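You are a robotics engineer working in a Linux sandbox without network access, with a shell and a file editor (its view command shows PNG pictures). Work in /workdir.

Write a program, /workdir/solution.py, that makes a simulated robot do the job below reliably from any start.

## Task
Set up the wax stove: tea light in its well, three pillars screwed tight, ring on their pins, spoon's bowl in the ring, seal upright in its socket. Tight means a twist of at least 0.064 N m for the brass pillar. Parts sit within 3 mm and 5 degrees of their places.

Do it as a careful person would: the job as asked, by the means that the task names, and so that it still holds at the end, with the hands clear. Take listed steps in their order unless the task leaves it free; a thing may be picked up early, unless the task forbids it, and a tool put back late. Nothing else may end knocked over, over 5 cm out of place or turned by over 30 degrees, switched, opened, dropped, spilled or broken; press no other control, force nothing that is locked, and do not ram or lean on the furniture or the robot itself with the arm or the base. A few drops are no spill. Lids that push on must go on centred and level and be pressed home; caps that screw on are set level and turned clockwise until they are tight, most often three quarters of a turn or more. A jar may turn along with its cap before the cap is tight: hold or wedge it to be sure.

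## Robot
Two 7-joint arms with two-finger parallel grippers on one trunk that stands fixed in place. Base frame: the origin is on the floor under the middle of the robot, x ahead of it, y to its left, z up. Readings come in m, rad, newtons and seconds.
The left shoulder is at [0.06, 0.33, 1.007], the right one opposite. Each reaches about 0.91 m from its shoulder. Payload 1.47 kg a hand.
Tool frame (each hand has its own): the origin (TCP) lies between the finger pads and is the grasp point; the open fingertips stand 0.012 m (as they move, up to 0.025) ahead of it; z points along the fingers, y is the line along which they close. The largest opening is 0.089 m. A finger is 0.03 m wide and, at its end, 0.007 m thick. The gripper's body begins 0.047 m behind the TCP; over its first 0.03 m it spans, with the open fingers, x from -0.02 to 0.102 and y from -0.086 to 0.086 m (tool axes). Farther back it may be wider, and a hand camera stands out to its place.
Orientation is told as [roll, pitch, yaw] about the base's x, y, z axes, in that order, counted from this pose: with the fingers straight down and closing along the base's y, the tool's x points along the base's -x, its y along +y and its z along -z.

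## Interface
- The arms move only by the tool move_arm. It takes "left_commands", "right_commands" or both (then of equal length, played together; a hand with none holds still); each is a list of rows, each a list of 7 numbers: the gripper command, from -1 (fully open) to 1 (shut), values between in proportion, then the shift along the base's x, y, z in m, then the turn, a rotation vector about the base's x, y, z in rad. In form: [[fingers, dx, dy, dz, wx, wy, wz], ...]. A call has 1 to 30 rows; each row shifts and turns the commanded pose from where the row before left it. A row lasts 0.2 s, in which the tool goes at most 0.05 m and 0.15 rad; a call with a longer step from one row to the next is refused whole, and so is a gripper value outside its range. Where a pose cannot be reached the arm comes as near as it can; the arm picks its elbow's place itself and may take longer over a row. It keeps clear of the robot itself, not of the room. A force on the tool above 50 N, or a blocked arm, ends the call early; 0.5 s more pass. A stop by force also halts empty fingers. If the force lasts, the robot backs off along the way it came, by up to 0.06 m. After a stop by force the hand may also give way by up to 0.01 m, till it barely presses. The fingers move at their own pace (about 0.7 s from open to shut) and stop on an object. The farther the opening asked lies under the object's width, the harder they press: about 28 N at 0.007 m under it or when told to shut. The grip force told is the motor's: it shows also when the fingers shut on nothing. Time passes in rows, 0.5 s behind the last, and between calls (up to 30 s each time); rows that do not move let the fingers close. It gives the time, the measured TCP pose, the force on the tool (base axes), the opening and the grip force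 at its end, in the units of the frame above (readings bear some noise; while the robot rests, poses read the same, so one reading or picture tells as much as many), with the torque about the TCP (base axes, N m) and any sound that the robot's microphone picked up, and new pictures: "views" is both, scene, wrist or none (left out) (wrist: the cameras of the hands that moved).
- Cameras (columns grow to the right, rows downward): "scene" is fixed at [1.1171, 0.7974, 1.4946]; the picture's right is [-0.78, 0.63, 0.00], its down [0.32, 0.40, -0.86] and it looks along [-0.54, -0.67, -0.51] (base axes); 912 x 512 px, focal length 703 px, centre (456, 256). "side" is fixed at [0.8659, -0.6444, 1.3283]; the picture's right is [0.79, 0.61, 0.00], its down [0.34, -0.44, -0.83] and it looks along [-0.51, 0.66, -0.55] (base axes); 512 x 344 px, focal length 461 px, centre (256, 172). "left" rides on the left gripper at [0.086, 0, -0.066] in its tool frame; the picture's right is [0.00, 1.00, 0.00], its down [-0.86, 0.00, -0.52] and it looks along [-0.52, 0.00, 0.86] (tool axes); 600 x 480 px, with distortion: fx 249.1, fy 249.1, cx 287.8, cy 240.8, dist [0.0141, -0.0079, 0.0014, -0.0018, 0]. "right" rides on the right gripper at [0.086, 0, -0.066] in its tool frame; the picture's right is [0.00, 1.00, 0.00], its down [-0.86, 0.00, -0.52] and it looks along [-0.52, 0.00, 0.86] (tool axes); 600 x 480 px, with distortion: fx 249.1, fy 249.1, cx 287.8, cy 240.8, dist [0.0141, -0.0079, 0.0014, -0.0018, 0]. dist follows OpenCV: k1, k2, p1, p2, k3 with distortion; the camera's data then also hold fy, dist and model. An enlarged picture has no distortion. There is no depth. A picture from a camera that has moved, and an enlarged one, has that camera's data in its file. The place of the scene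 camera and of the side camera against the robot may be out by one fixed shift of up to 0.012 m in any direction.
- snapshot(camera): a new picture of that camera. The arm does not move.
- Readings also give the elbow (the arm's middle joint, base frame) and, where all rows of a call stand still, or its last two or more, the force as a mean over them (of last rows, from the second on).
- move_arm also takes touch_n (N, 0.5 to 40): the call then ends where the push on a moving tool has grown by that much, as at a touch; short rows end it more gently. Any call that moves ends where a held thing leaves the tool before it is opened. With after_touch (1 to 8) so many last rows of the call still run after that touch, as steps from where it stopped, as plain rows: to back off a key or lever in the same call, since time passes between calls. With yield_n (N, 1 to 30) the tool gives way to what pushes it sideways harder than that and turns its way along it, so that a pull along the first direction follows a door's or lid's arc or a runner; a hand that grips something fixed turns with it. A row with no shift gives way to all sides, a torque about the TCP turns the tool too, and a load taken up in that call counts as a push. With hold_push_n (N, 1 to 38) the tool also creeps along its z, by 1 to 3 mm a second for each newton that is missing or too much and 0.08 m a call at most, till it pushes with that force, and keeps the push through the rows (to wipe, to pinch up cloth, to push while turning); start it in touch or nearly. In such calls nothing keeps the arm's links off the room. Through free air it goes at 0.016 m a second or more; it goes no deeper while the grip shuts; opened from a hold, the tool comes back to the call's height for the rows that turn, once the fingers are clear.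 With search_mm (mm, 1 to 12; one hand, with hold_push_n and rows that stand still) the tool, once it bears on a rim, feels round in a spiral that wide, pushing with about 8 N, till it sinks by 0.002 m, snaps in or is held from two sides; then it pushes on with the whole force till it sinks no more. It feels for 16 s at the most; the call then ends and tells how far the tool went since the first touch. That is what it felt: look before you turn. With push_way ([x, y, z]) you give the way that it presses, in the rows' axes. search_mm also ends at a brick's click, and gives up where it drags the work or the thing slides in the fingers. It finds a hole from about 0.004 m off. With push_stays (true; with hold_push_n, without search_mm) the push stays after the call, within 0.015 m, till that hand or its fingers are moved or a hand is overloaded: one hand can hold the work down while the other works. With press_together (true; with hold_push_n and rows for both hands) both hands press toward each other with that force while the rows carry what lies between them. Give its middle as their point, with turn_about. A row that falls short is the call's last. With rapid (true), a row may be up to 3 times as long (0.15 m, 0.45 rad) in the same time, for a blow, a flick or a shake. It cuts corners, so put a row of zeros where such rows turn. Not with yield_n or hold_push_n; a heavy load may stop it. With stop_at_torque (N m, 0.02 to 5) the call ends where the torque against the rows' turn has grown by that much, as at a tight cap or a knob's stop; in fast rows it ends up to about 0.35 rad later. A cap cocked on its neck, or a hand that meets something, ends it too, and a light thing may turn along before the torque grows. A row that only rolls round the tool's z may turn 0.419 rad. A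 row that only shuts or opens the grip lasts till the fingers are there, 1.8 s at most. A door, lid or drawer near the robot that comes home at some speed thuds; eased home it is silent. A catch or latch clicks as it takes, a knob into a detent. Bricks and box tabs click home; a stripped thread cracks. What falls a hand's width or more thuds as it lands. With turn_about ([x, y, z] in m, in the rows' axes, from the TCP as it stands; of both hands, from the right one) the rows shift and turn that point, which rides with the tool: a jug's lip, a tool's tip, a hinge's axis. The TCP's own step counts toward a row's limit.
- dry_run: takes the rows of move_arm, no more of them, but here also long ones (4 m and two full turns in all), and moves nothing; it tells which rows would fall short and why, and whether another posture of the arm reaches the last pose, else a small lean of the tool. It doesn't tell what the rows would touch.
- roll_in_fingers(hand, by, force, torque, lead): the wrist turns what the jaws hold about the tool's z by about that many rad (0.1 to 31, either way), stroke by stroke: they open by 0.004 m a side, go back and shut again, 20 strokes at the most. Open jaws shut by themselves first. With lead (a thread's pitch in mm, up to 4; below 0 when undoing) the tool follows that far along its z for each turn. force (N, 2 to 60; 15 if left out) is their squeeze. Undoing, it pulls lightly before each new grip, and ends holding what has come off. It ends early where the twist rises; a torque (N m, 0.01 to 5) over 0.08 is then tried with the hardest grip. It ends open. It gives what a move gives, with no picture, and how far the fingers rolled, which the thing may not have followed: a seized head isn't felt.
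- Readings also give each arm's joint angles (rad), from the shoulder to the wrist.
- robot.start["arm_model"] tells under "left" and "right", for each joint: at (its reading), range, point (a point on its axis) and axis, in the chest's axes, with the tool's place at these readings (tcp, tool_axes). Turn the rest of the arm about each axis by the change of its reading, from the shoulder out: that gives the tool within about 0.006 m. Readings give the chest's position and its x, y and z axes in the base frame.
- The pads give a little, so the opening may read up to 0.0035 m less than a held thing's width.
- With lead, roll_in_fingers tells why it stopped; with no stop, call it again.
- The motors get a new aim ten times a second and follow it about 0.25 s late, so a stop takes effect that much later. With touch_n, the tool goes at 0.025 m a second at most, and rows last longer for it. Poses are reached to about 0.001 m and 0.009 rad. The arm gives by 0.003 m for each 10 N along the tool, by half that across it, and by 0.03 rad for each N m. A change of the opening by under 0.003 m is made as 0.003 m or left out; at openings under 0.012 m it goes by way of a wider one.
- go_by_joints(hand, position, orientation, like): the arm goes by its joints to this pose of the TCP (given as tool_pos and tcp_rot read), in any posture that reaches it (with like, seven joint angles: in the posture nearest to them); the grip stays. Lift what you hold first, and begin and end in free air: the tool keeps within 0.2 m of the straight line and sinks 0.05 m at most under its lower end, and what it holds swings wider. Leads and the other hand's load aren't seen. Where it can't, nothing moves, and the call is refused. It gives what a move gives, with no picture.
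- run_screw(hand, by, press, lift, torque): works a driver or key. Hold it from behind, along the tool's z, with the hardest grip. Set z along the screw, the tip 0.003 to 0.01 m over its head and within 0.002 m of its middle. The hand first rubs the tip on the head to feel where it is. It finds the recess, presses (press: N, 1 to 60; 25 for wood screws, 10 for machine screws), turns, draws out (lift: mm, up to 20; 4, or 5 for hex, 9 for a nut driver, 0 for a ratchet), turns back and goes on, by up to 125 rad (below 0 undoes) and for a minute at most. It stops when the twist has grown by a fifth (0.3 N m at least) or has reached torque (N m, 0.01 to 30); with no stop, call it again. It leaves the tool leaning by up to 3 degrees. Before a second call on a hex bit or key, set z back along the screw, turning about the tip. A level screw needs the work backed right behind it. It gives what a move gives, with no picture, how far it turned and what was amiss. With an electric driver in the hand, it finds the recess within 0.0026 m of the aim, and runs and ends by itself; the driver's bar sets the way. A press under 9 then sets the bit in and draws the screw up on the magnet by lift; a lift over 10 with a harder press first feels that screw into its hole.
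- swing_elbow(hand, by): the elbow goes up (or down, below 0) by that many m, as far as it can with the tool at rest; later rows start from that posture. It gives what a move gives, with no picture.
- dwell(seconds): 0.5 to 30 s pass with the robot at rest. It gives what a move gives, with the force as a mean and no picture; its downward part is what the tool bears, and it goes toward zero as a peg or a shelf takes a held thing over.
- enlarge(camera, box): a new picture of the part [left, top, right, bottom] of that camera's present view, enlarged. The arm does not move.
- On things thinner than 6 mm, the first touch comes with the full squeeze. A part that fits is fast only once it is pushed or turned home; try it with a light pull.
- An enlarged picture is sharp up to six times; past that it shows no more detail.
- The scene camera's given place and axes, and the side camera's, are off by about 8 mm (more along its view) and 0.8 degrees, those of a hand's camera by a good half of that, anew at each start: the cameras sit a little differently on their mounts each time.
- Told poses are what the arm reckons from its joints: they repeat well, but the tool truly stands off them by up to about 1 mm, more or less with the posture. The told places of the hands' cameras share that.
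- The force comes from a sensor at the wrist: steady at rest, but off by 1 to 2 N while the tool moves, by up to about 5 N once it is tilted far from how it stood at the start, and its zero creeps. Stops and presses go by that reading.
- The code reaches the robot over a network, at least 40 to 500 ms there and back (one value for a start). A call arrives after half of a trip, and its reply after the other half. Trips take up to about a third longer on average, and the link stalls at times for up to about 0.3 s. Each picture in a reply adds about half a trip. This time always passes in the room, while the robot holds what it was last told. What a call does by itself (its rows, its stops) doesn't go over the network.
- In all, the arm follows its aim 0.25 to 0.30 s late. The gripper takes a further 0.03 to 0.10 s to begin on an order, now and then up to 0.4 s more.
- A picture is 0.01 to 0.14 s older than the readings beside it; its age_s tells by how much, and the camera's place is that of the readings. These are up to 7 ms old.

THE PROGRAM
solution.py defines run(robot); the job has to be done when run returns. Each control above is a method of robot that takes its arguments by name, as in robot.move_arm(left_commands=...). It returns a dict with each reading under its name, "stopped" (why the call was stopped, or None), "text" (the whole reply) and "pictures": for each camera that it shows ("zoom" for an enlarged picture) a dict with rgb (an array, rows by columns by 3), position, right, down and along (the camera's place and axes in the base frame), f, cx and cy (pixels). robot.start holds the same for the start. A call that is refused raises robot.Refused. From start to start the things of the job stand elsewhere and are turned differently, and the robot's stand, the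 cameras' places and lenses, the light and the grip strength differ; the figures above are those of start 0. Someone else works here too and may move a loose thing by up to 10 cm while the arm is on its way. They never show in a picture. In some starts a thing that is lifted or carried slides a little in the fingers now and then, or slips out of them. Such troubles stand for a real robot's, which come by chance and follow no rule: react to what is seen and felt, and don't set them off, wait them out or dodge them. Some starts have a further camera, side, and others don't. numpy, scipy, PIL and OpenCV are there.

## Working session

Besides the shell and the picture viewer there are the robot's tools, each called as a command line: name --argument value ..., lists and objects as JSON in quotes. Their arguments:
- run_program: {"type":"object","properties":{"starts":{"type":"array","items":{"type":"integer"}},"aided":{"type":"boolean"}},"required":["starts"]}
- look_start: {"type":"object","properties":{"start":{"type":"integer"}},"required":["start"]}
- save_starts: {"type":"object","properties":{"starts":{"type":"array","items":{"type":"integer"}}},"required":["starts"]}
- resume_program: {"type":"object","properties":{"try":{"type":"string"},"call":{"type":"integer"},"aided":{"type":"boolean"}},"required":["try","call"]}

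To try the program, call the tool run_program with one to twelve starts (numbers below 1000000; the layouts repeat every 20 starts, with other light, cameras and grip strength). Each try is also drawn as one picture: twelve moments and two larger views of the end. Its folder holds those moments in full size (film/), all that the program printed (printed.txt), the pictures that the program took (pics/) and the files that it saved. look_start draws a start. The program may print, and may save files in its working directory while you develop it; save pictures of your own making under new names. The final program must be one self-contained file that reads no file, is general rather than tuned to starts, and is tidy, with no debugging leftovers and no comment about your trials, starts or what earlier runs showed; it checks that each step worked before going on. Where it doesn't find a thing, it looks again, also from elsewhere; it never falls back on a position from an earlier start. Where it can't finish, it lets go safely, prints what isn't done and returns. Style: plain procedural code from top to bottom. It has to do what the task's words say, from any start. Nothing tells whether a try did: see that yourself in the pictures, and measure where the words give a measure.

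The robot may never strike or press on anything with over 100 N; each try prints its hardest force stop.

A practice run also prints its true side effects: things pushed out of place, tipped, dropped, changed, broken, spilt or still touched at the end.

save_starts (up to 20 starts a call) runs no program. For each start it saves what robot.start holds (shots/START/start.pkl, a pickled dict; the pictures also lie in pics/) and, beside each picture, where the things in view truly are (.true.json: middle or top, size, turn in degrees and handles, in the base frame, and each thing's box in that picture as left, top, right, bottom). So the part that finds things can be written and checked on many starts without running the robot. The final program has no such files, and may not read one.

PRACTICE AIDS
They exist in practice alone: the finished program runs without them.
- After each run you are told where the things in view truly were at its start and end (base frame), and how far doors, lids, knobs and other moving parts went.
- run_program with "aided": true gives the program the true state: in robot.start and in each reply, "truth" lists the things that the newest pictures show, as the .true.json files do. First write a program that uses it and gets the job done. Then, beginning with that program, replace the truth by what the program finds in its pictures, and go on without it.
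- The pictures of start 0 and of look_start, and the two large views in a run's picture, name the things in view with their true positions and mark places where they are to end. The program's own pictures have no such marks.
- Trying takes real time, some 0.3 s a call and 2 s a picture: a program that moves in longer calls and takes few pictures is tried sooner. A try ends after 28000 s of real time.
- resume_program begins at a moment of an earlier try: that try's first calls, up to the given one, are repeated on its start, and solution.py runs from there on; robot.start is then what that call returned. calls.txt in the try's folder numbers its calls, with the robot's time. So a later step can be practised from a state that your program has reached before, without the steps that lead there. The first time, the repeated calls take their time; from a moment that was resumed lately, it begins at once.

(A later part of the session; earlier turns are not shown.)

```bash
cd /workdir; grep -n "TRUE\|PRINT\|search_mm\|PLAN\|BRING" runs/015_start58/dbg.txt | cut -c1-220; cat dev/lg.sh
```

```text
34:  92.7 BRING tea light after call 50
42: 109.1 PLAN tea light left 1.4s cost 1.3 open 47 held [ 7.  -0.  31.1] ax [0. 0.] yaw -130.0 seat [-42.   0.  -5.] ax [0. 0.] yaw 40.0 lean 0.00 tw 0.95 st 0.442 lean 0.00 tw 2.71 st 0.543
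49: 129.4 PRINT Setback: the tea light is not where it was seen
55: 142.5 BRING tea light after call 72
63: 154.2 PLAN tea light left 1.1s cost 0.3 open 52 held [ 7.   0.  31.1] ax [ 0. -0.] yaw 39.8 seat [-42.   0.  -5.] ax [0. 0.] yaw -130.0 lean 0.00 tw 3.87 st 0.485 lean 0.00 tw 2.71 st 0.543
72: 178.5       TRUE in hand tea light [ 7.5  0.5 21.9] est [ 7.8 -0.  21.9] tilt 0 z 0.783 call 89
75: 184.1       TRUE in hand tea light [ 7.9 -0.  29.7] est [ 7.8 -0.  21.9] tilt 0 z 0.875 call 91
95: 217.1 BRING pillar after call 116
102: 226.7 PLAN pillar left 1.9s cost 0.3 open 26 held [ 0.  0. 45.] ax [-0. -0.] yaw 59.9 seat [-67.1 -14.5   0. ] ax [0. 0.] yaw -130.0 lean 0.00 tw 4.41 st 0.510 lean 0.00 tw 3.11 st 0.555
111: 250.0       TRUE in hand pillar [-0.2  0.2 16.9] est [-0.3  0.1 16.1] tilt 0 z 0.811 call 133
134: 374.0 BRING pillar after call 159
141: 383.2 PLAN pillar left 1.3s cost 0.3 open 26 held [ 0. -0. 45.] ax [-0.  0.] yaw -99.9 seat [-42.  29.   0.] ax [0. 0.] yaw 20.0 lean 0.00 tw 1.80 st 0.504 lean 0.00 tw 2.87 st 0.525
150: 405.1       TRUE in hand pillar [-0.1  0.8 15.6] est [ 0.1 -0.1 15.1] tilt 0 z 0.811 call 176
176: 527.0 BRING pillar after call 207
183: 536.3 PLAN pillar left 0.5s cost 0.1 open 26 held [ 0. -0. 45.] ax [-0.  0.] yaw -20.0 seat [-16.9 -14.5   0. ] ax [0. 0.] yaw -60.0 lean 0.00 tw 3.10 st 0.504 lean 0.00 tw 2.86 st 0.575
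192: 558.9       TRUE in hand pillar [-0.3 -0.3 17.2] est [ 0.3  0.  16.2] tilt 0 z 0.81 call 224
217: 683.3 BRING ring after call 250
225: 702.7 PLAN ring right 0.4s cost 1.4 open 87 held [-0.  -0.  17.2] ax [0. 0.] yaw 58.7 seat [-42.    0.   50.5] ax [0. 0.] yaw -120.0 lean 0.00 tw 1.67 st 0.486 lean 0.00 tw 4.28 st 0.459
234: 724.4       TRUE in hand ring [ 1.5 -0.1 14.1] est [ 0.4  0.  13.7] tilt 0 z 0.798 call 269
237: 730.5       TRUE in hand ring [ 1.1  8.9 50.1] est [ 0.4  0.  13.7] tilt 0 z 0.842 call 271
239: 730.5 PRINT Setback: the ring left the fingers
263: 764.5 PRINT Setback: not seen in place: pillar
276: 783.8 BRING pillar after call 303
374:1025.7 PRINT Stopped: the pillar is nowhere to be seen. Not done: pillar, ring, spoon, seal
#!/bin/bash
# lg.sh run from to : condensed log
awk -v a=${2:-0} -v b=${3:-99999} '$1>=a && $1<=b' runs/$1/dbg.txt | grep -v "detect .*\] *$" | grep -v " mv[0-9]* [lr]  \[.*j7 [-0-9.,]* *$" | sed 's/  */ /g; s/\[ /[/g; s/the twist at the wrist rose to the torque asked for/TIGHT/; s/ax \[/[/; s/ (left hand)//; s/ (right hand)//; s/ j7 [-0-9.,]*//' | cut -c1-${4:-190}
```

View /workdir/runs/015_start58/film.png

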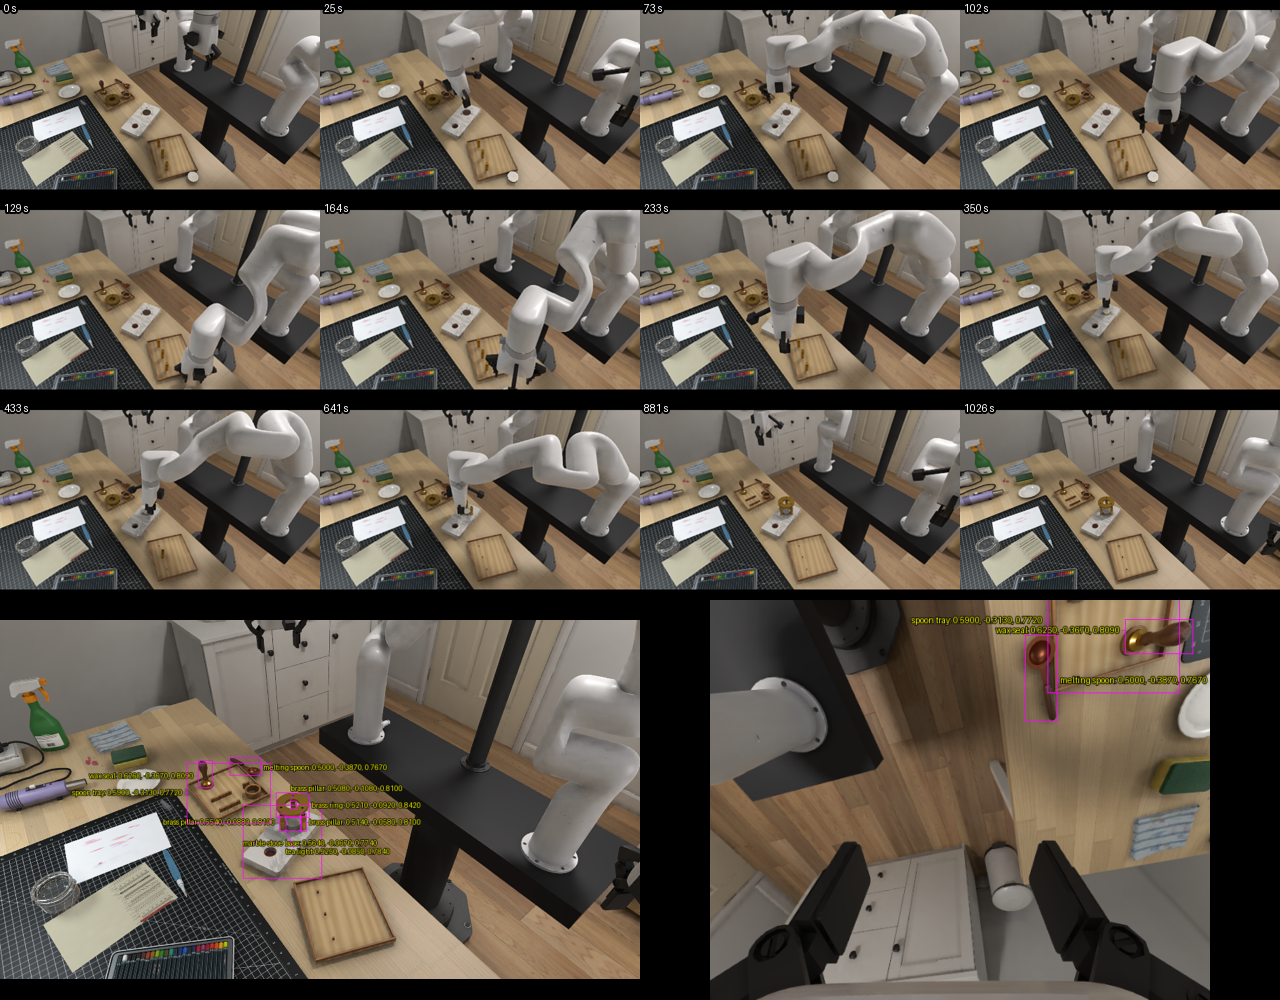

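```bash
cd /workdir && awk '$1>=700 && $1<=800' runs/015_start58/dbg.txt | sed 's/  */ /g' | cut -c1-230
```

```text
 701.4 #256 mv13 r [ 676.2 -235.1 969.9] F [-0.4, 0.8, -0.4] gap 88.8 j7 0.5,-0.6,0.3,-0.6 
 702.7 detect ring [255, 258] 0.8s [0.86 0.86 0.86 0.32 0.25] [ 616.7 -273. 779.6] ax [0.1 0.2] yaw 31.3 ERR [-0.3 -1. 0.1] t0
 702.7 detect spoon [255, 258] 1.8s [0.83 0.83 0.86 0.82 0.38] [ 490.7 -347.6 771.9] ax [-10.7 -7.8] yaw -77.9 ERR [-0.1 -1.7 -0.9] t14
 702.7 detect seal [255, 258] 1.0s [0.72 0.73 0.23 0.74 0.16 0.21 0.14] [ 625.7 -368. 768.6] ax [0. 0.] yaw -0.5 ERR [-0.3 -0.9 1.6] t0
 702.7 PLAN ring right 0.4s cost 1.4 open 87 held [-0. -0. 17.2] ax [0. 0.] yaw 58.7 seat [-42. 0. 50.5] ax [0. 0.] yaw -120.0 lean 0.00 tw 1.67 st 0.486 lean 0.00 tw 4.28 st 0.459
 710.0 #260 mv8 r [ 616.5 -273.2 886.1] F [-0.1, 1.0, -0.2] gap 88.8 j7 0.5,-0.4,0.2,-1.6 
 711.0 #261 mv1 r [ 616.7 -273. 886.2] F [-0.3, 1.0, -0.2] gap 88.8 j7 0.5,-0.4,0.2,-1.6 
 712.4 fit ring [263] [ 616.7 -272.5 780. ] ax [-0. 0.2] yaw 31.3 q 0.95 moved [0. 0.5 0.4] ERR [-0.3 -0.5 0.5] t0
 712.4 fit ring [255, 258, 263] [ 616.7 -272.7 779.6] ax [-0. 0.2] yaw 31.3 q 0.89 moved [ 0. 0.3 -0. ] ERR [-0.3 -0.7 0.1] t0
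 717.6 #264 mv9 r touch_n=3 [ 616.7 -273.1 796.6] F [0.0, 0.9, -0.1] gap 88.8 j7 0.4,-0.4,0.3,-1.6 
 718.9 fit ring [266] [ 616.8 -272.4 779.8] ax [-0. 0.1] yaw 31.3 q 1.00 moved [0. 0.3 0.2] ERR [-0.3 -0.4 0.3] t0
 718.9 fit ring [255, 258, 263, 266] [ 616.7 -272.7 779.6] ax [-0.1 0.1] yaw 31.3 q 0.92 moved [ 0. 0. -0.] ERR [-0.3 -0.7 0.1] t0
 721.4 #267 mv1 r [ 616.6 -273.1 796.8] F [-0.8, 1.1, 0.2] gap 77.3 j7 0.4,-0.4,0.3,-1.6 
 724.4 TRUE in hand ring [ 1.5 -0.1 14.1] est [ 0.4 0. 13.7] tilt 0 z 0.798 call 269
 724.4 #269 mv4 r [ 617. -273.5 812.1] F [-0.1, 1.0, -2.6] gap 77.3 j7 0.4,-0.4,0.2,-1.6 
 726.1 #270 mv3 r [ 616.6 -273.4 892.1] F [-0.2, 0.8, -2.3] gap 77.3 j7 0.5,-0.4,0.2,-1.6 
 730.5 TRUE in hand ring [ 1.1 8.9 50.1] est [ 0.4 0. 13.7] tilt 0 z 0.842 call 271
 730.5 #271 mv16 r [525.4 -84.2 892.1] F [-0.6, 1.0, -0.7] gap 27.2 j7 1.1,-0.6,0.2,1.0 row 16 (right hand): the held thing left the tool; the commanded pose is now the measured one
 730.5 PRINT Setback: the ring left the fingers
 731.7 #272 mv1 r [525.2 -84.8 899.6] F [-0.2, 1.1, -0.3] gap 0.0 j7 1.1,-0.6,0.2,1.0 
 733.3 #273 mv1 r [525.2 -84.7 899.4] F [-0.2, 0.9, -0.5] gap 88.8 j7 1.1,-0.6,0.2,1.0 
 736.2 #274 mv10 r [593.9 -42.5 941.4] F [-0.3, 0.7, -0.1] gap 88.8 j7 0.8,-0.4,0.2,-0.3 
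 741.7 #277 mv13 r [536.6 -42.2 941.4] F [0.0, 1.1, -0.2] gap 88.8 j7 0.6,-0.1,0.0,-1.9 
 743.0 fit base [276, 279] [564. -68.3 781.7] ax [-0.1 0. ] yaw 23.8 q 0.91 moved [-0.3 -0.4 -0.3] ERR [ 0. -1.3 0.7] t0
 743.0 fit tea light [276, 279] [525.2 -85.3 776.9] ax [ 1.4 -0. ] yaw -107.8 q 0.35 moved [-0.4 -0.1 0.3] ERR [ 0.4 -0.3 0.9] t0
 743.0 fit pillar [276, 279] [ 508.8 -108.4 780.9] ax [-0.2 0.1] yaw -106.3 q 0.29 moved [ 0.3 0.2 -0.7] ERR [ 0.7 -0.3 -0.6] t0
 743.0 fit pillar [276, 279] [514. -58.6 781.6] ax [0. 0.3] yaw 44.1 q 0.72 moved [0.1 0. 0. ] ERR [ 0. -0.5 0.1] t0
 743.0 fit pillar [276, 279] [554.4 -88.1 781.7] ax [0.5 0.2] yaw -36.4 q 0.39 moved [-0. 0.3 -0. ] ERR [0.7 0. 0.2] t0
 746.2 #280 mv8 r [569.1 -31.2 941.2] F [-0.3, 1.1, -0.3] gap 88.8 j7 0.7,-0.3,0.1,-1.0 
 752.0 #283 mv15 r [596.3 -89.7 941.6] F [-0.2, 1.0, -0.3] gap 88.8 j7 0.9,-0.6,0.3,0.8 
 753.4 fit base [282, 285] [564.1 -68.4 781.3] ax [-0.1 0. ] yaw 23.8 q 0.93 moved [ 0.1 -0.1 -0.4] ERR [ 0.1 -1.4 0.3] t0
 753.4 fit tea light [282, 285] [525.3 -85.3 775.7] ax [ 0.1 -0.5] yaw -105.6 q 0.42 moved [-0.4 0.1 -0.6] ERR [ 0.3 -0.3 -0.3] t0
 753.4 fit pillar [282, 285] [ 508.2 -108.6 780.5] ax [0.2 0.2] yaw -106.4 q 0.32 moved [-0.3 0.1 -0.8] ERR [ 0.3 -0.6 -1. ] t0
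 753.4 fit pillar [282, 285] [513.8 -58.7 781.2] ax [0.4 1. ] yaw 44.0 q 0.38 moved [-0.2 0.1 -0. ] ERR [-0. -0.2 -0.3] t0
 753.4 fit pillar [282, 285] [554.2 -88.4 781.3] ax [0.1 0. ] yaw -36.1 q 0.73 moved [-0.3 0.1 -0. ] ERR [ 0.2 -0.4 -0.2] t0
 756.0 #286 mv5 r [602.3 -67.8 940.4] F [-0.1, 1.2, -0.1] gap 88.8 j7 0.8,-0.5,0.3,0.3 
 763.2 #289 mv22 r [525. -63.3 940.1] F [-0.4, 0.7, -0.1] gap 88.8 j7 0.6,-0.1,0.0,-2.5 
 764.5 fit base [288, 291] [564. -68.3 781.5] ax [-0.1 0. ] yaw 23.7 q 0.80 moved [-0.1 0.1 0.2] ERR [ 0. -1.3 0.5] t0
 764.5 fit tea light [288, 291] [525. -85.6 775. ] ax [0.1 0.1] yaw -105.3 q 0.26 moved [-0.6 -0.4 -1.5] ERR [-0. -0.6 -1. ] t0
 764.5 fit pillar [288, 291] [ 508.4 -107.8 781.3] ax [ 0.1 -0.8] yaw -106.2 q 0.18 moved [ 0. 0.7 -0.1] ERR [ 0.5 -0.2 -0.2] t0
 764.5 fit pillar [288, 291] [513.8 -58.8 781.4] ax [-0.3 0.5] yaw 43.9 q 0.55 moved [-0. -0.2 -0. ] ERR [-0.3 -0.6 -0.1] t0
 764.5 fit pillar [288, 291] [554.6 -88.3 781.8] ax [0.4 0.2] yaw -36.4 q 0.49 moved [0.3 0. 0.2] ERR [ 0.9 -0.2 0.3] t0
 764.5 PRINT Setback: not seen in place: pillar
 767.1 #292 mv5 r [534.9 -42.8 940.4] F [-0.2, 0.9, -0.2] gap 88.8 j7 0.6,-0.1,0.0,-1.9 
 772.5 #295 mv13 r [592.4 -42.2 940.4] F [-0.5, 1.0, -0.3] gap 88.8 j7 0.8,-0.4,0.2,-0.3 
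 773.9 fit base [294, 297] [564. -68.3 781.4] ax [-0.1 0.1] yaw 23.8 q 0.79 moved [-0. -0. -0.2] ERR [ 0. -1.3 0.4] t0
 773.9 fit tea light [294, 297] [525.1 -85.3 776.7] ax [ 1.6 -0.6] yaw -107.1 q 0.29 moved [-0.5 -0.1 0.3] ERR [ 0.3 -0.4 0.7] t0
 773.9 fit pillar [294, 297] [513.9 -58.7 781.2] ax [-0.1 0.3] yaw 44.1 q 0.71 moved [ 0. -0. -0.1] ERR [-0.2 -0.6 -0.3] t0
 773.9 fit pillar [294, 297] [554.4 -88.1 781.2] ax [0.8 0.4] yaw -36.3 q 0.42 moved [-0. 0.3 -0.1] ERR [ 0.8 0.1 -0.3] t0
 776.6 #298 mv6 r [569.5 -30.8 941.3] F [-0.1, 1.3, 0.0] gap 88.8 j7 0.7,-0.3,0.1,-1.0 
 782.4 #301 mv15 r [596.2 -89.2 941.6] F [-0.5, 0.9, -0.4] gap 88.8 j7 0.9,-0.6,0.3,0.8 
 783.8 fit base [300, 303] [564.2 -68.3 781.4] ax [-0.1 0.1] yaw 23.8 q 0.83 moved [0.2 0.1 0.1] ERR [ 0.2 -1.3 0.4] t0
 783.8 fit tea light [300, 303] [525.6 -85.1 775.9] ax [-0. -0.4] yaw -106.1 q 0.42 moved [-0.2 0.1 -0.5] ERR [ 0.6 -0.2 -0.1] t0
 783.8 fit pillar [300, 303] [514.2 -58.4 781.5] ax [0.4 1.1] yaw 44.0 q 0.42 moved [0.2 0.2 0.2] ERR [0.4 0.1 0. ] t0
 783.8 fit pillar [300, 303] [554.5 -88.4 781.4] ax [ 0.1 -0. ] yaw -36.3 q 0.69 moved [-0.1 -0. -0.1] ERR [ 0.5 -0.4 -0.1] t0
 783.8 BRING pillar after call 303
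 786.8 #304 mv3 r [ 551.7 -163.5 969.6] F [-0.2, 0.9, -0.2] gap 88.8 j7 1.0,-0.8,0.2,1.1 
 792.9 #307 mv13 r [555.6 -59.1 971. ] F [-0.2, 0.6, -0.2] gap 88.8 j7 0.9,-0.5,0.2,-0.4 
 794.3 detect pillar [306, 309] 0.9s [0.22 0.32 0. 0.27 0.33 0. 0.23 0.12 nan 0.26 0.44 0.16] 
 794.3 detect ring [306, 309] 0.7s [0.11 0.1 0.12 0.18 0.15] 
 794.3 detect spoon [306, 309] 1.7s [0.23 0.23 0.2 0.15 0.24] 
 794.3 detect seal [306, 309] 1.1s [0.24 0.17 0.19 0.11 0.25 0.14 0.1 0.15] 
```

```bash
cd /workdir && for s in 51 52 53 54 55 56 57 61 62 65 66; do echo == $s; grep "TRUE\|PRINT\|search_mm\|SLID" runs/015_start$s/dbg.txt | sed 's/  */ /g' | awk '/TRUE/{ if ($5==last && 1) print; last=$5; next} {print}' | cut -c1-170 | grep -v "TRUE in hand pillar \[ *-*0\.[0-9] *-*0\.[0-9] 1[5-7]"; done
```

```text
== 51
 161.0 #83 mv3 l hold_push_n=5 search_mm=3 [574.8 -30.4 806.2] F [-0.4, 0.3, 0.6] gap 38.0 j7 1.1,-0.7,0.6,0.5 row 3 (left hand): it sank and bears again, or is held from
 832.9 TRUE in hand seal [-0.1 1. 51.1] est [-0.3 0.1 35.4] tilt 1 z 0.901 call 356
 834.3 load [358] [-0.3 0.4 91.4] ax [ 0.1 -0.4] yaw -7.9 moved [ 0.1 0.2 14. ] q 0.18 max 0.99 n 4 SLID ERR [-0.5 0.6 1.2] t1
 878.4 PRINT The wax stove is set up.
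== 52
 122.1 TRUE in hand tea light [ 8. 0.1 24.6] est [ 7.3 0. 21.9] tilt 0 z 0.88 call 68
 131.8 load [75] [ 7.2 0. 32.8] ax [-0.2 -0.2] yaw 19.7 moved [0.2 0.1 0.2] q 0.71 max 0.71 n 27 SLID ERR [-1.1 0.2 -0.3] t1
 650.6 TRUE in hand ring [-0.2 1.1 14.5] est [ 0.6 -0.1 14.4] tilt 0 z 0.835 call 259
 699.6 TRUE in hand spoon [51.4 -0.1 21.4] est [50. -0. 22.2] tilt 0 z 0.887 call 287
 710.7 TRUE in hand spoon [50.6 -0.7 19.5] est [50. -0.1 22.1] tilt 2 z 0.838 call 297
 783.1 PRINT The wax stove is set up.
== 53
 472.6 TRUE in hand pillar [ 0.9 0. 16. ] est [ 0.5 -0.1 16.3] tilt 0 z 0.811 call 205
 692.6 load [303] [90.8 -0.8 32.8] ax [8. 3.2] yaw 179.4 moved [-0.1 2.8 0.3] q 0.94 max 0.94 n 9 SLID ERR [-0. 0.6 0.4] t2
 712.5 TRUE in hand spoon [48.5 -0.4 26.5] est [48.4 -0.4 28.7] tilt 3 z 0.837 call 321
 713.7 load [323] [91.4 -0.4 28.2] ax [5.9 2. ] yaw 179.6 moved [ 0.6 0.3 -4.5] q 0.97 max 0.97 n 1 SLID ERR [-0.5 0.2 0.8] t3
 790.8 PRINT The wax stove is set up.
== 54
 148.2 #89 mv3 l hold_push_n=5 search_mm=3 [519.3 21.5 808.1] F [-0.8, 0.0, 0.0] gap 37.6 j7 1.4,-1.0,0.7,0.3 row 3 (left hand): it sank and bears again, or is held from 
 468.2 TRUE in hand pillar [-0.4 -0.2 18.2] est [ 0.2 0. 16.4] tilt 0 z 0.811 call 206
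 755.8 PRINT The wax stove is set up.
== 55
 609.5 TRUE in hand ring [ 0.3 0.4 12.7] est [-0.3 -0.1 13.4] tilt 0 z 0.85 call 248
 769.7 PRINT The wax stove is set up.
== 56
 501.6 TRUE in hand pillar [-36.7 37.5 109.6] est [ 0.4 -0.1 15.8] tilt 0 z 0.81 call 194
 501.6 PRINT Setback: the pillar left the fingers
 754.9 TRUE in hand spoon [21. 0.5 23.9] est [21.4 0.1 23.4] tilt 3 z 0.858 call 308
 847.9 PRINT The wax stove is set up.
== 57
 333.9 TRUE in hand pillar [-1.1 -0.3 16.8] est [-0.5 0.1 16.6] tilt 0 z 0.811 call 154
 777.0 PRINT The wax stove is set up.
== 61
 112.3 PRINT Setback: the tea light is not where it was seen
 734.0 PRINT The wax stove is set up.
== 62
 179.0 #83 mv3 l hold_push_n=5 search_mm=3 [414.6 139.1 810.8] F [-2.3, -0.2, 3.9] gap 38.1 j7 0.7,-0.2,0.0,-0.8 the left tool went since the first touch: [-0.0028, 0.004
 897.9 PRINT The wax stove is set up.
== 65
 169.0 TRUE in hand pillar [-0.3 -0.4 23.6] est [-0.3 -0. 16. ] tilt 0 z 0.896 call 109
 172.1 load [112] [-0.1 -0.2 51. ] ax [-0.1 0.2] yaw -81.3 moved [ 0.1 -0.1 6.5] q 0.58 max 1.00 n 2 SLID ERR [ 0.5 -0.6 1.2] t0
 641.4 TRUE in hand spoon [-90.4 14.4 108.8] est [33.6 -0.3 35.1] tilt 5 z 0.767 call 289
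 641.4 PRINT Setback: the spoon left the fingers
 683.6 TRUE in hand spoon [-22.3 0.3 20.4] est [-22.4 -0. 20.6] tilt 5 z 0.782 call 317
 775.7 PRINT The wax stove is set up.
== 66
 490.0 TRUE in hand pillar [ 0. -0.1 16.2] est [ 0.1 0. 16.3] tilt 0 z 0.811 call 198
 723.5 TRUE in hand spoon [46.2 0. 42. ] est [44.2 0.5 44.3] tilt 5 z 0.837 call 294
 724.9 load [296] [86.8 0.2 52.4] ax [17.4 -3.2] yaw -180.0 moved [ 2.5 -0.3 -6.1] q 1.00 max 1.00 n 1 SLID ERR [-0.8 -0.3 -0.1] t6
 805.6 PRINT The wax stove is set up.
```

```bash
cd /workdir && awk '$1>=490 && $1<=545' runs/015_start56/dbg.txt | sed 's/  */ /g' | grep -v "fit " | cut -c1-200; echo; awk '$1>=615 && $1<=690' runs/015_start65/dbg.txt | sed 's/  */ /g' | grep -v "fit " | cut -c1-220; echo; awk '$1>=820 && $1<=835' runs/015_start51/dbg.txt | sed 's/  */ /g' | grep -v "fit " | cut -c1-200
```

```text
 492.3 #187 mv8 l touch_n=3 [481.8 304.7 811.9] F [-0.1, -0.8, 0.0] gap 25.6 j7 -0.1,0.1,-0.0,-0.1 
 495.3 #190 mv1 l [482. 304.7 812.1] F [-0.1, -0.7, 0.0] gap 12.0 j7 -0.1,0.1,-0.0,-0.1 
 498.3 TRUE in hand pillar [ 0.2 -0.4 16.4] est [ 0.4 -0.1 15.8] tilt 0 z 0.811 call 192
 498.3 #192 mv4 l [481.7 304.7 827.4] F [0.2, -0.8, -0.5] gap 12.0 j7 -0.1,0.1,-0.0,-0.1 
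 499.9 #193 mv4 l [481.3 304.6 919.2] F [-0.1, -0.3, -0.3] gap 12.0 j7 -0.1,0.1,0.0,-0.1 
 501.6 TRUE in hand pillar [-36.7 37.5 109.6] est [ 0.4 -0.1 15.8] tilt 0 z 0.81 call 194
 501.6 #194 mv5 l [521.2 162.8 919.5] F [0.0, -0.3, 0.4] gap 0.0 j7 0.1,0.3,-0.0,0.3 row 5 (left hand): the held thing left the tool; the commanded pose is now the measured one heard: thud
 501.6 PRINT Setback: the pillar left the fingers
 503.3 #195 mv1 l [520.9 162.2 919.4] F [0.0, -0.6, 0.2] gap 88.8 j7 0.1,0.3,-0.0,0.3 
 505.1 #196 mv5 l [501.8 82.7 941.6] F [0.1, -0.6, 0.1] gap 88.8 j7 0.2,0.4,-0.1,-0.2 
 510.3 #199 mv13 l [444.5 83.5 941.3] F [-0.1, -0.5, 0.2] gap 88.8 j7 0.1,0.4,0.0,-1.9 
 511.6 BRING pillar after call 201
 514.5 #202 mv7 l [520.5 92.6 971.1] F [0.1, -0.7, -0.1] gap 88.8 j7 0.1,0.4,-0.1,-1.1 
 519.7 #205 mv13 l [590. 170.5 971.3] F [0.0, -0.8, 0.3] gap 88.8 j7 0.2,0.1,-0.0,0.4 
 521.2 detect pillar [204, 207] 0.7s [1. 1. nan nan nan nan 0.6 0. 0. 0.34 0. ] [505.4 221.4 759.8] ax [-0. -0.] yaw 0.1 ERR [0.4 0.4 0.3] t0
 521.2 detect ring [204, 207] 0.7s [0.07 0.11 0.13 0.11 0.14] 
 521.2 detect spoon [204, 207] 1.4s [0.27 0.22 0.19 0.28 0.21] 
 521.2 detect seal [204, 207] 0.8s [0.25 0.18 0.24 0.05 0. 0.19 0.14 0.17] 
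 521.2 PLAN pillar left 0.8s cost 0.2 open 26 held [ 0. 0. 45.] ax [-0. -0.] yaw 29.9 seat [-67.1 -14.5 0. ] ax [0. 0.] yaw 110.0 lean 0.00 tw 3.90 st 0.385 lean 0.00 tw 3.36 st 0.423
 527.6 #209 mv3 l [505.2 222.1 886.8] F [-0.2, -0.7, -0.1] gap 88.8 j7 0.1,0.1,-0.0,0.8 
 529.3 #210 mv1 l [505.3 222.1 886.5] F [0.2, -0.8, 0.1] gap 25.6 j7 0.1,0.1,-0.0,0.8 
 535.2 #213 mv9 l touch_n=3 [505.3 221.3 804.4] F [0.3, -0.7, 0.1] gap 25.6 j7 0.2,0.1,-0.0,0.8 
 538.2 #216 mv1 l [505.4 221.2 804.6] F [0.2, -0.8, 0.2] gap 12.0 j7 0.2,0.1,-0.0,0.8 
 541.2 TRUE in hand pillar [-0.3 -0.3 17.4] est [ 0.2 -0. 16.4] tilt 0 z 0.803 call 218
 541.2 #218 mv4 l [505.4 220.9 820.4] F [0.0, -0.4, -0.5] gap 12.0 j7 0.1,0.1,-0.0,0.8 
 542.8 #219 mv4 l [505.1 220.7 918.8] F [0.3, -0.4, -0.3] gap 12.0 j7 0.1,0.1,-0.0,0.8 
 544.7 #220 mv5 l [523.3 156.1 920.3] F [0.2, -0.3, 0.1] gap 12.0 j7 0.2,0.2,-0.0,0.2 

 615.5 #272 mv7 r [ 490.3 -272.9 970.3] F [-0.5, -0.8, 0.5] gap 87.6 j7 1.2,-1.0,-0.2,-1.8 
 619.9 #275 mv13 r [ 591.2 -302.4 970.6] F [-0.5, -0.7, 0.4] gap 87.6 j7 1.0,-1.1,0.4,-0.7 
 621.0 detect spoon [274, 277] 1.6s [0.98 0.98 0.98 0.39 0.43] [ 527.8 -290.6 787.9] ax [ 3.1 -14.6] yaw -89.1 ERR [ 0.3 -0.3 -0.6] t15
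 621.0 detect seal [274, 277] 1.0s [0.95 0.95 0.2 0.26 0.26 0.21 0.24] [ 599.7 -345. 760.1] ax [-0. -0.] yaw 0.1 ERR [-0.3 -1. 1.1] t0
 621.0 PLAN spoon right 0.5s cost 5.5 open 26 held [74.9 -0.2 44.2] ax [13.9 2.9] yaw 180.0 seat [-42. 0. 57.5] ax [0. 0.] yaw -170.1 lean 0.50 tw 1.45 st 0.425 lean 0.25 tw 3.99 st 0.450
 627.3 #279 mv12 r [ 528.5 -378.4 893.9] F [-0.1, -0.8, 0.7] gap 87.6 j7 0.5,-0.9,0.7,-2.3 
 628.5 #280 mv1 r [ 528.6 -378.3 894. ] F [0.2, -0.6, 0.7] gap 26.4 j7 0.5,-0.9,0.7,-2.3 
 634.7 #283 mv11 r touch_n=3 [ 529.6 -377.7 790.2] F [0.0, -0.7, 0.5] gap 26.4 j7 0.4,-0.8,0.9,-2.5 
 637.3 #286 mv1 r [ 529.6 -377.5 790.3] F [-0.1, -0.4, 0.5] gap 12.5 j7 0.4,-0.8,0.9,-2.5 
 639.8 TRUE in hand spoon [34.3 -0.2 34.7] est [33.6 -0.3 35.1] tilt 15 z 0.792 call 288
 639.8 #288 mv4 r [ 529.8 -376.7 806.1] F [-0.2, -0.8, 0.1] gap 12.5 j7 0.4,-0.8,0.9,-2.5 
 641.4 TRUE in hand spoon [-90.4 14.4 108.8] est [33.6 -0.3 35.1] tilt 5 z 0.767 call 289
 641.4 #289 mv4 r [ 530. -376.6 905.7] F [-0.2, -0.7, 0.7] gap 0.0 j7 0.5,-0.9,0.7,-2.3 row 4 (right hand): the held thing left the tool; the commanded pose is now the measured one
 641.4 PRINT Setback: the spoon left the fingers
 643.0 #290 mv1 r [ 530.1 -376.6 905.6] F [0.0, -0.7, 0.6] gap 88.7 j7 0.5,-0.9,0.7,-2.3 
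 645.8 #291 mv11 r [544.6 46.4 940.7] F [0.1, -1.0, 0.9] gap 88.7 j7 1.0,-0.5,0.3,-2.0 
 650.3 #294 mv13 r [601.8 54.9 941.4] F [-0.5, -0.9, 0.1] gap 88.7 j7 1.0,-0.7,0.5,-0.4 
 651.4 BRING spoon after call 296
 654.5 #297 mv10 r [ 631.3 -413.6 971.4] F [-0.6, -0.9, 0.8] gap 88.7 j7 0.7,-1.2,0.6,0.0 
 658.9 #300 mv13 r [ 600.2 -313.2 971.2] F [-0.4, -1.1, 0.7] gap 88.7 j7 0.8,-0.9,0.3,-1.3 
 660.0 detect spoon [299, 302] 1.7s [0.87 0.88 0.59 0.35 0.64] [ 534.2 -362.9 772.5] ax [ 1.3 -5.2] yaw -75.7 ERR [-0.3 0.2 -0.2] t5
 660.0 detect seal [299, 302] 1.1s [0.89 0.87 0.29 0.28 0.22 0.15 0.18 0.21] [ 599.9 -344.9 760.6] ax [ 0. -0.] yaw 0.5 ERR [-0.1 -0.9 1.6] t0
 660.0 PLAN spoon right 0.4s cost 4.2 open 26 held [-64. -0. 15.1] ax [5.3 0.1] yaw -0.0 seat [-42. 0. 57.5] ax [0. 0.] yaw 160.2 lean 0.00 tw 4.27 st 0.424 lean 0.09 tw 1.37 st 0.524
 667.5 #304 mv18 r [ 550.1 -425.2 886.6] F [-0.2, -0.8, 0.5] gap 88.7 j7 1.0,-1.4,0.7,0.6 
 668.9 #305 mv1 r [ 550.1 -425. 886.3] F [-0.3, -0.7, 0.7] gap 25.5 j7 1.0,-1.4,0.7,0.6 
 674.9 #308 mv10 r touch_n=3 [ 549.3 -425. 788.2] F [0.0, -0.6, 0.7] gap 25.5 j7 0.8,-1.1,0.9,0.5 
 676.8 #310 mv1 r [ 550.7 -424.6 787.2] F [-0.4, -0.7, 0.6] gap 25.5 j7 0.8,-1.1,0.9,0.5 
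 678.7 #312 mv1 r [ 550. -425.6 787.1] F [-0.3, -0.8, 0.7] gap 25.5 j7 0.8,-1.1,0.9,0.5 
 681.2 #315 mv1 r [ 550. -425.5 787.1] F [-0.4, -0.8, 0.5] gap 11.9 j7 0.8,-1.1,0.9,0.5 
 683.6 TRUE in hand spoon [-22.3 0.3 20.4] est [-22.4 -0. 20.6] tilt 5 z 0.782 call 317
 683.6 #317 mv4 r [ 549.9 -425.4 802.5] F [-0.3, -0.7, 0.2] gap 11.9 j7 0.9,-1.2,0.9,0.6 
 685.1 #318 mv4 r [ 549.6 -425. 903.5] F [-0.5, -0.5, -0.1] gap 11.9 j7 1.0,-1.4,0.7,0.7 

 821.8 #349 mv1 r [ 636.6 -343.3 837.5] F [-0.6, -0.6, -0.8] gap 38.0 j7 0.8,-1.1,0.8,-0.4 
 825.4 #352 mv1 r [ 636.6 -343.4 837.6] F [-0.4, -0.8, -0.9] gap 22.8 j7 0.8,-1.1,0.8,-0.4 
 828.4 TRUE in hand seal [ 0.2 1.4 47.2] est [-0.3 0.1 35.4] tilt 1 z 0.805 call 354
 828.4 #354 mv4 r [ 636.8 -343.7 852.2] F [-0.5, -0.5, -1.7] gap 22.4 j7 0.8,-1.1,0.8,-0.4 
 830.1 #355 mv4 r [ 636.3 -344.5 951.8] F [-0.1, -0.3, -2.4] gap 22.4 j7 0.9,-1.3,0.7,-0.3 
 832.9 TRUE in hand seal [-0.1 1. 51.1] est [-0.3 0.1 35.4] tilt 1 z 0.901 call 356
 832.9 #356 mv9 r [677.6 -52. 952.1] F [0.0, -0.2, -1.2] gap 22.0 j7 0.8,-1.0,0.8,-0.1 
 834.3 load [358] [-0.3 0.4 91.4] ax [ 0.1 -0.4] yaw -7.9 moved [ 0.1 0.2 14. ] q 0.18 max 0.99 n 4 SLID ERR [-0.5 0.6 1.2] t1
```

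```bash
cd /workdir && for s in 51 54 62; do echo == $s; a=$(grep search_mm runs/015_start$s/dbg.txt | head -1 | awk '{print $1}'); awk -v a=$a '$1>=a-45 && $1<=a+3' runs/015_start$s/dbg.txt | sed 's/  */ /g' | grep -v "detect" | tail -14 | cut -c1-330; done
```

```text
== 51
 129.2 TRUE in hand tea light [ 8.1 -0.4 20.7] est [ 7.6 0. 22.6] tilt 0 z 0.784 call 67
 129.2 #67 mv4 l [687.5 131.9 804.7] F [0.0, 0.1, -0.2] gap 38.0 j7 0.7,-0.6,0.5,-0.8 
 131.1 #68 mv4 l [687.2 131.7 905.4] F [-0.2, 0.0, 0.1] gap 38.0 j7 0.7,-0.6,0.4,-0.8 
 134.0 #69 mv9 l [574.4 -30.5 904.2] F [0.0, 0.1, -0.1] gap 38.0 j7 1.2,-0.8,0.6,0.6 
 135.3 load [71] [ 7.3 0. 29.7] ax [ 0.2 -0.1] yaw -50.7 moved [-0.3 0. -0.9] q 0.85 max 0.87 n 9 ERR [-0.5 -0.3 -0.9] t0
 135.3 fit base [72] [622.2 -38.9 781.2] ax [0. 0.] yaw -14.3 q 0.90 moved [-0.2 0.2 0.1] ERR [0.1 0.1 0.2] t0
 141.1 #73 mv9 l touch_n=3 [574.6 -30.3 819.4] F [0.1, 0.1, 0.0] gap 38.0 j7 1.2,-0.8,0.6,0.5 
 142.5 load [75] [ 7.4 -0. 29.7] ax [0. 0.] yaw -50.7 moved [ 0.1 -0.1 0. ] q 0.60 max 0.63 n 27 ERR [-0.2 -0.2 -0.9] t0
 142.5 fit base [76] [622.5 -39. 781.2] ax [0. 0.] yaw -14.3 q 0.94 moved [ 0.3 -0.1 0. ] ERR [ 0.5 -0. 0.2] t0
 145.2 #77 mv1 l touch_n=3 [574.5 -30. 814.2] F [0.2, 0.2, 0.1] gap 38.0 j7 1.2,-0.8,0.7,0.5 
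 147.7 #79 mv1 l [575.1 -30.7 814.6] F [0.1, 0.2, 0.0] gap 38.0 j7 1.2,-0.8,0.7,0.5 
 151.0 #81 mv8 l touch_n=3 [575. -30.7 809.7] F [-0.7, 0.3, 0.4] gap 38.0 j7 1.2,-0.8,0.7,0.5 row 5 (left hand): TOUCH
 161.0 #83 mv3 l hold_push_n=5 search_mm=3 [574.8 -30.4 806.2] F [-0.4, 0.3, 0.6] gap 38.0 j7 1.1,-0.7,0.6,0.5 row 3 (left hand): it sank and bears again, or is held from two sides; the commanded pose is now the measured the left tool went since the first touch: [-0.0003, 0.0005, -0.0035]
 162.3 load [85] [ 7.5 0. 29.6] ax [-0.1 -0.1] yaw -50.7 moved [ 0.1 0.1 -0.1] q 0.67 max 0.68 n 27 ERR [-0.2 -0.5 -0.5] t0
== 54
 121.4 #71 mv5 l [517.9 22.2 905.7] F [-0.4, 0.1, -0.3] gap 37.6 j7 1.5,-1.1,0.6,0.3 
 122.5 load [73] [ 7.6 0. 29.6] ax [ 0.3 -0.2] yaw 0.4 moved [-0.3 -0. -0. ] q 0.83 max 0.85 n 9 ERR [-0.6 -0.9 2. ] t0
 122.5 fit base [74] [565.4 6.7 783.6] ax [-0.1 0.1] yaw -22.4 q 0.88 moved [-0.1 -0. 0. ] ERR [ 0.5 -1.3 2.6] t0
 127.2 #75 mv9 l touch_n=3 [519.3 21.7 820.3] F [-0.4, -0.1, 0.1] gap 37.6 j7 1.4,-1.0,0.7,0.3 
 128.4 load [77] [ 7.7 0.1 29.6] ax [ 0.2 -0.3] yaw 0.4 moved [0. 0. 0.] q 0.81 max 0.87 n 9 ERR [ 0. -1.4 2.1] t1
 128.4 fit base [78] [565.8 6.6 783.8] ax [-0.1 0.1] yaw -22.4 q 0.96 moved [ 0.3 -0.1 0.2] ERR [ 0.8 -1.4 2.8] t0
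 130.0 #79 mv1 l touch_n=3 [518.5 21. 817.5] F [0.0, 0.3, 0.2] gap 37.6 j7 1.4,-1.0,0.7,0.3 
 132.0 #81 mv1 l [518.8 21.2 817.4] F [-0.4, 0.2, 0.1] gap 37.6 j7 1.4,-1.0,0.7,0.3 
 134.0 #83 mv1 l [518.8 21.2 817.4] F [-0.5, 0.1, -0.1] gap 37.6 j7 1.4,-1.0,0.7,0.3 
 136.1 #85 mv1 l [519.4 22. 817.1] F [-0.4, 0.4, 0.0] gap 37.6 j7 1.4,-1.0,0.7,0.3 
 138.8 #87 mv8 l touch_n=3 [519.2 21.5 811.6] F [-1.1, -0.2, -0.2] gap 37.6 j7 1.4,-1.0,0.7,0.3 row 5 (left hand): TOUCH
 148.2 #89 mv3 l hold_push_n=5 search_mm=3 [519.3 21.5 808.1] F [-0.8, 0.0, 0.0] gap 37.6 j7 1.4,-1.0,0.7,0.3 row 3 (left hand): it sank and bears again, or is held from two sides; the commanded pose is now the measured the left tool went since the first touch: [-0.0003, 0.0001, -0.0037]
 149.3 load [91] [ 7.9 0.1 29.5] ax [ 0.1 -0.2] yaw 0.4 moved [ 0.2 0. -0.2] q 0.71 max 0.71 n 27 ERR [-0. -1.3 1.6] t0
 151.0 #92 mv1 l [519.4 21.5 808.1] F [-0.4, 0.3, -0.2] gap 47.6 j7 1.4,-1.0,0.7,0.3 
== 62
 137.1 #67 mv1 l [441.3 313.3 801.8] F [-0.2, 0.5, 0.3] gap 38.1 j7 0.4,-0.4,0.0,-0.7 
 140.2 TRUE in hand tea light [ 6.6 -0.1 26.4] est [ 6.9 0. 25.4] tilt 0 z 0.79 call 69
 140.2 #69 mv4 l [441.8 314.1 816.4] F [-0.3, 0.5, -0.2] gap 38.1 j7 0.4,-0.4,-0.0,-0.6 
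 141.9 #70 mv4 l [441.1 314. 908.5] F [0.0, 0.2, -0.4] gap 38.1 j7 0.5,-0.4,-0.1,-0.6 
 144.9 #71 mv6 l [417.5 135.2 908.8] F [0.0, 0.3, -0.3] gap 38.1 j7 0.7,-0.2,-0.0,-0.8 
 146.2 load [73] [ 6.6 0.2 33.6] ax [ 0.4 -0.3] yaw -39.6 moved [-0.3 0.1 0.2] q 0.75 max 0.80 n 9 ERR [-0.1 0.6 0.3] t0
 146.2 fit base [74] [459.7 137.2 782.3] ax [-0. 0.] yaw 12.3 q 0.98 moved [-0. -0.1 0.1] ERR [-0.3 -0.8 1.3] t0
 151.9 #75 mv9 l touch_n=3 [417.9 136.1 823.6] F [-0.1, 0.4, -0.2] gap 38.1 j7 0.7,-0.2,0.0,-0.9 
 153.3 load [77] [ 6.7 0.3 33.9] ax [-0.1 -0.4] yaw -39.6 moved [0.1 0.1 0.4] q 0.61 max 0.67 n 27 ERR [0.1 0.5 0.6] t0
 153.3 fit base [78] [459.7 137.2 782.2] ax [-0. 0.] yaw 12.2 q 1.00 moved [ 0. 0. -0.1] ERR [-0.3 -0.8 1.2] t0
 156.2 #79 mv1 l touch_n=3 [417.4 134.4 820.4] F [0.2, 0.3, -0.3] gap 38.1 j7 0.7,-0.2,0.0,-0.8 
 159.8 #81 mv8 l touch_n=3 [417.5 134.8 814.5] F [-0.1, 0.5, -0.5] gap 38.1 j7 0.7,-0.2,0.0,-0.8 row 5 (left hand): TOUCH
 179.0 #83 mv3 l hold_push_n=5 search_mm=3 [414.6 139.1 810.8] F [-2.3, -0.2, 3.9] gap 38.1 j7 0.7,-0.2,0.0,-0.8 the left tool went since the first touch: [-0.0028, 0.0045, 0.0]
 180.4 load [85] [ 6.8 0.3 33.4] ax [ 0.1 -0.4] yaw -39.6 moved [ 0.1 -0. -0.5] q 0.82 max 0.84 n 9 ERR [-0.5 0.5 0.4] t0
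```

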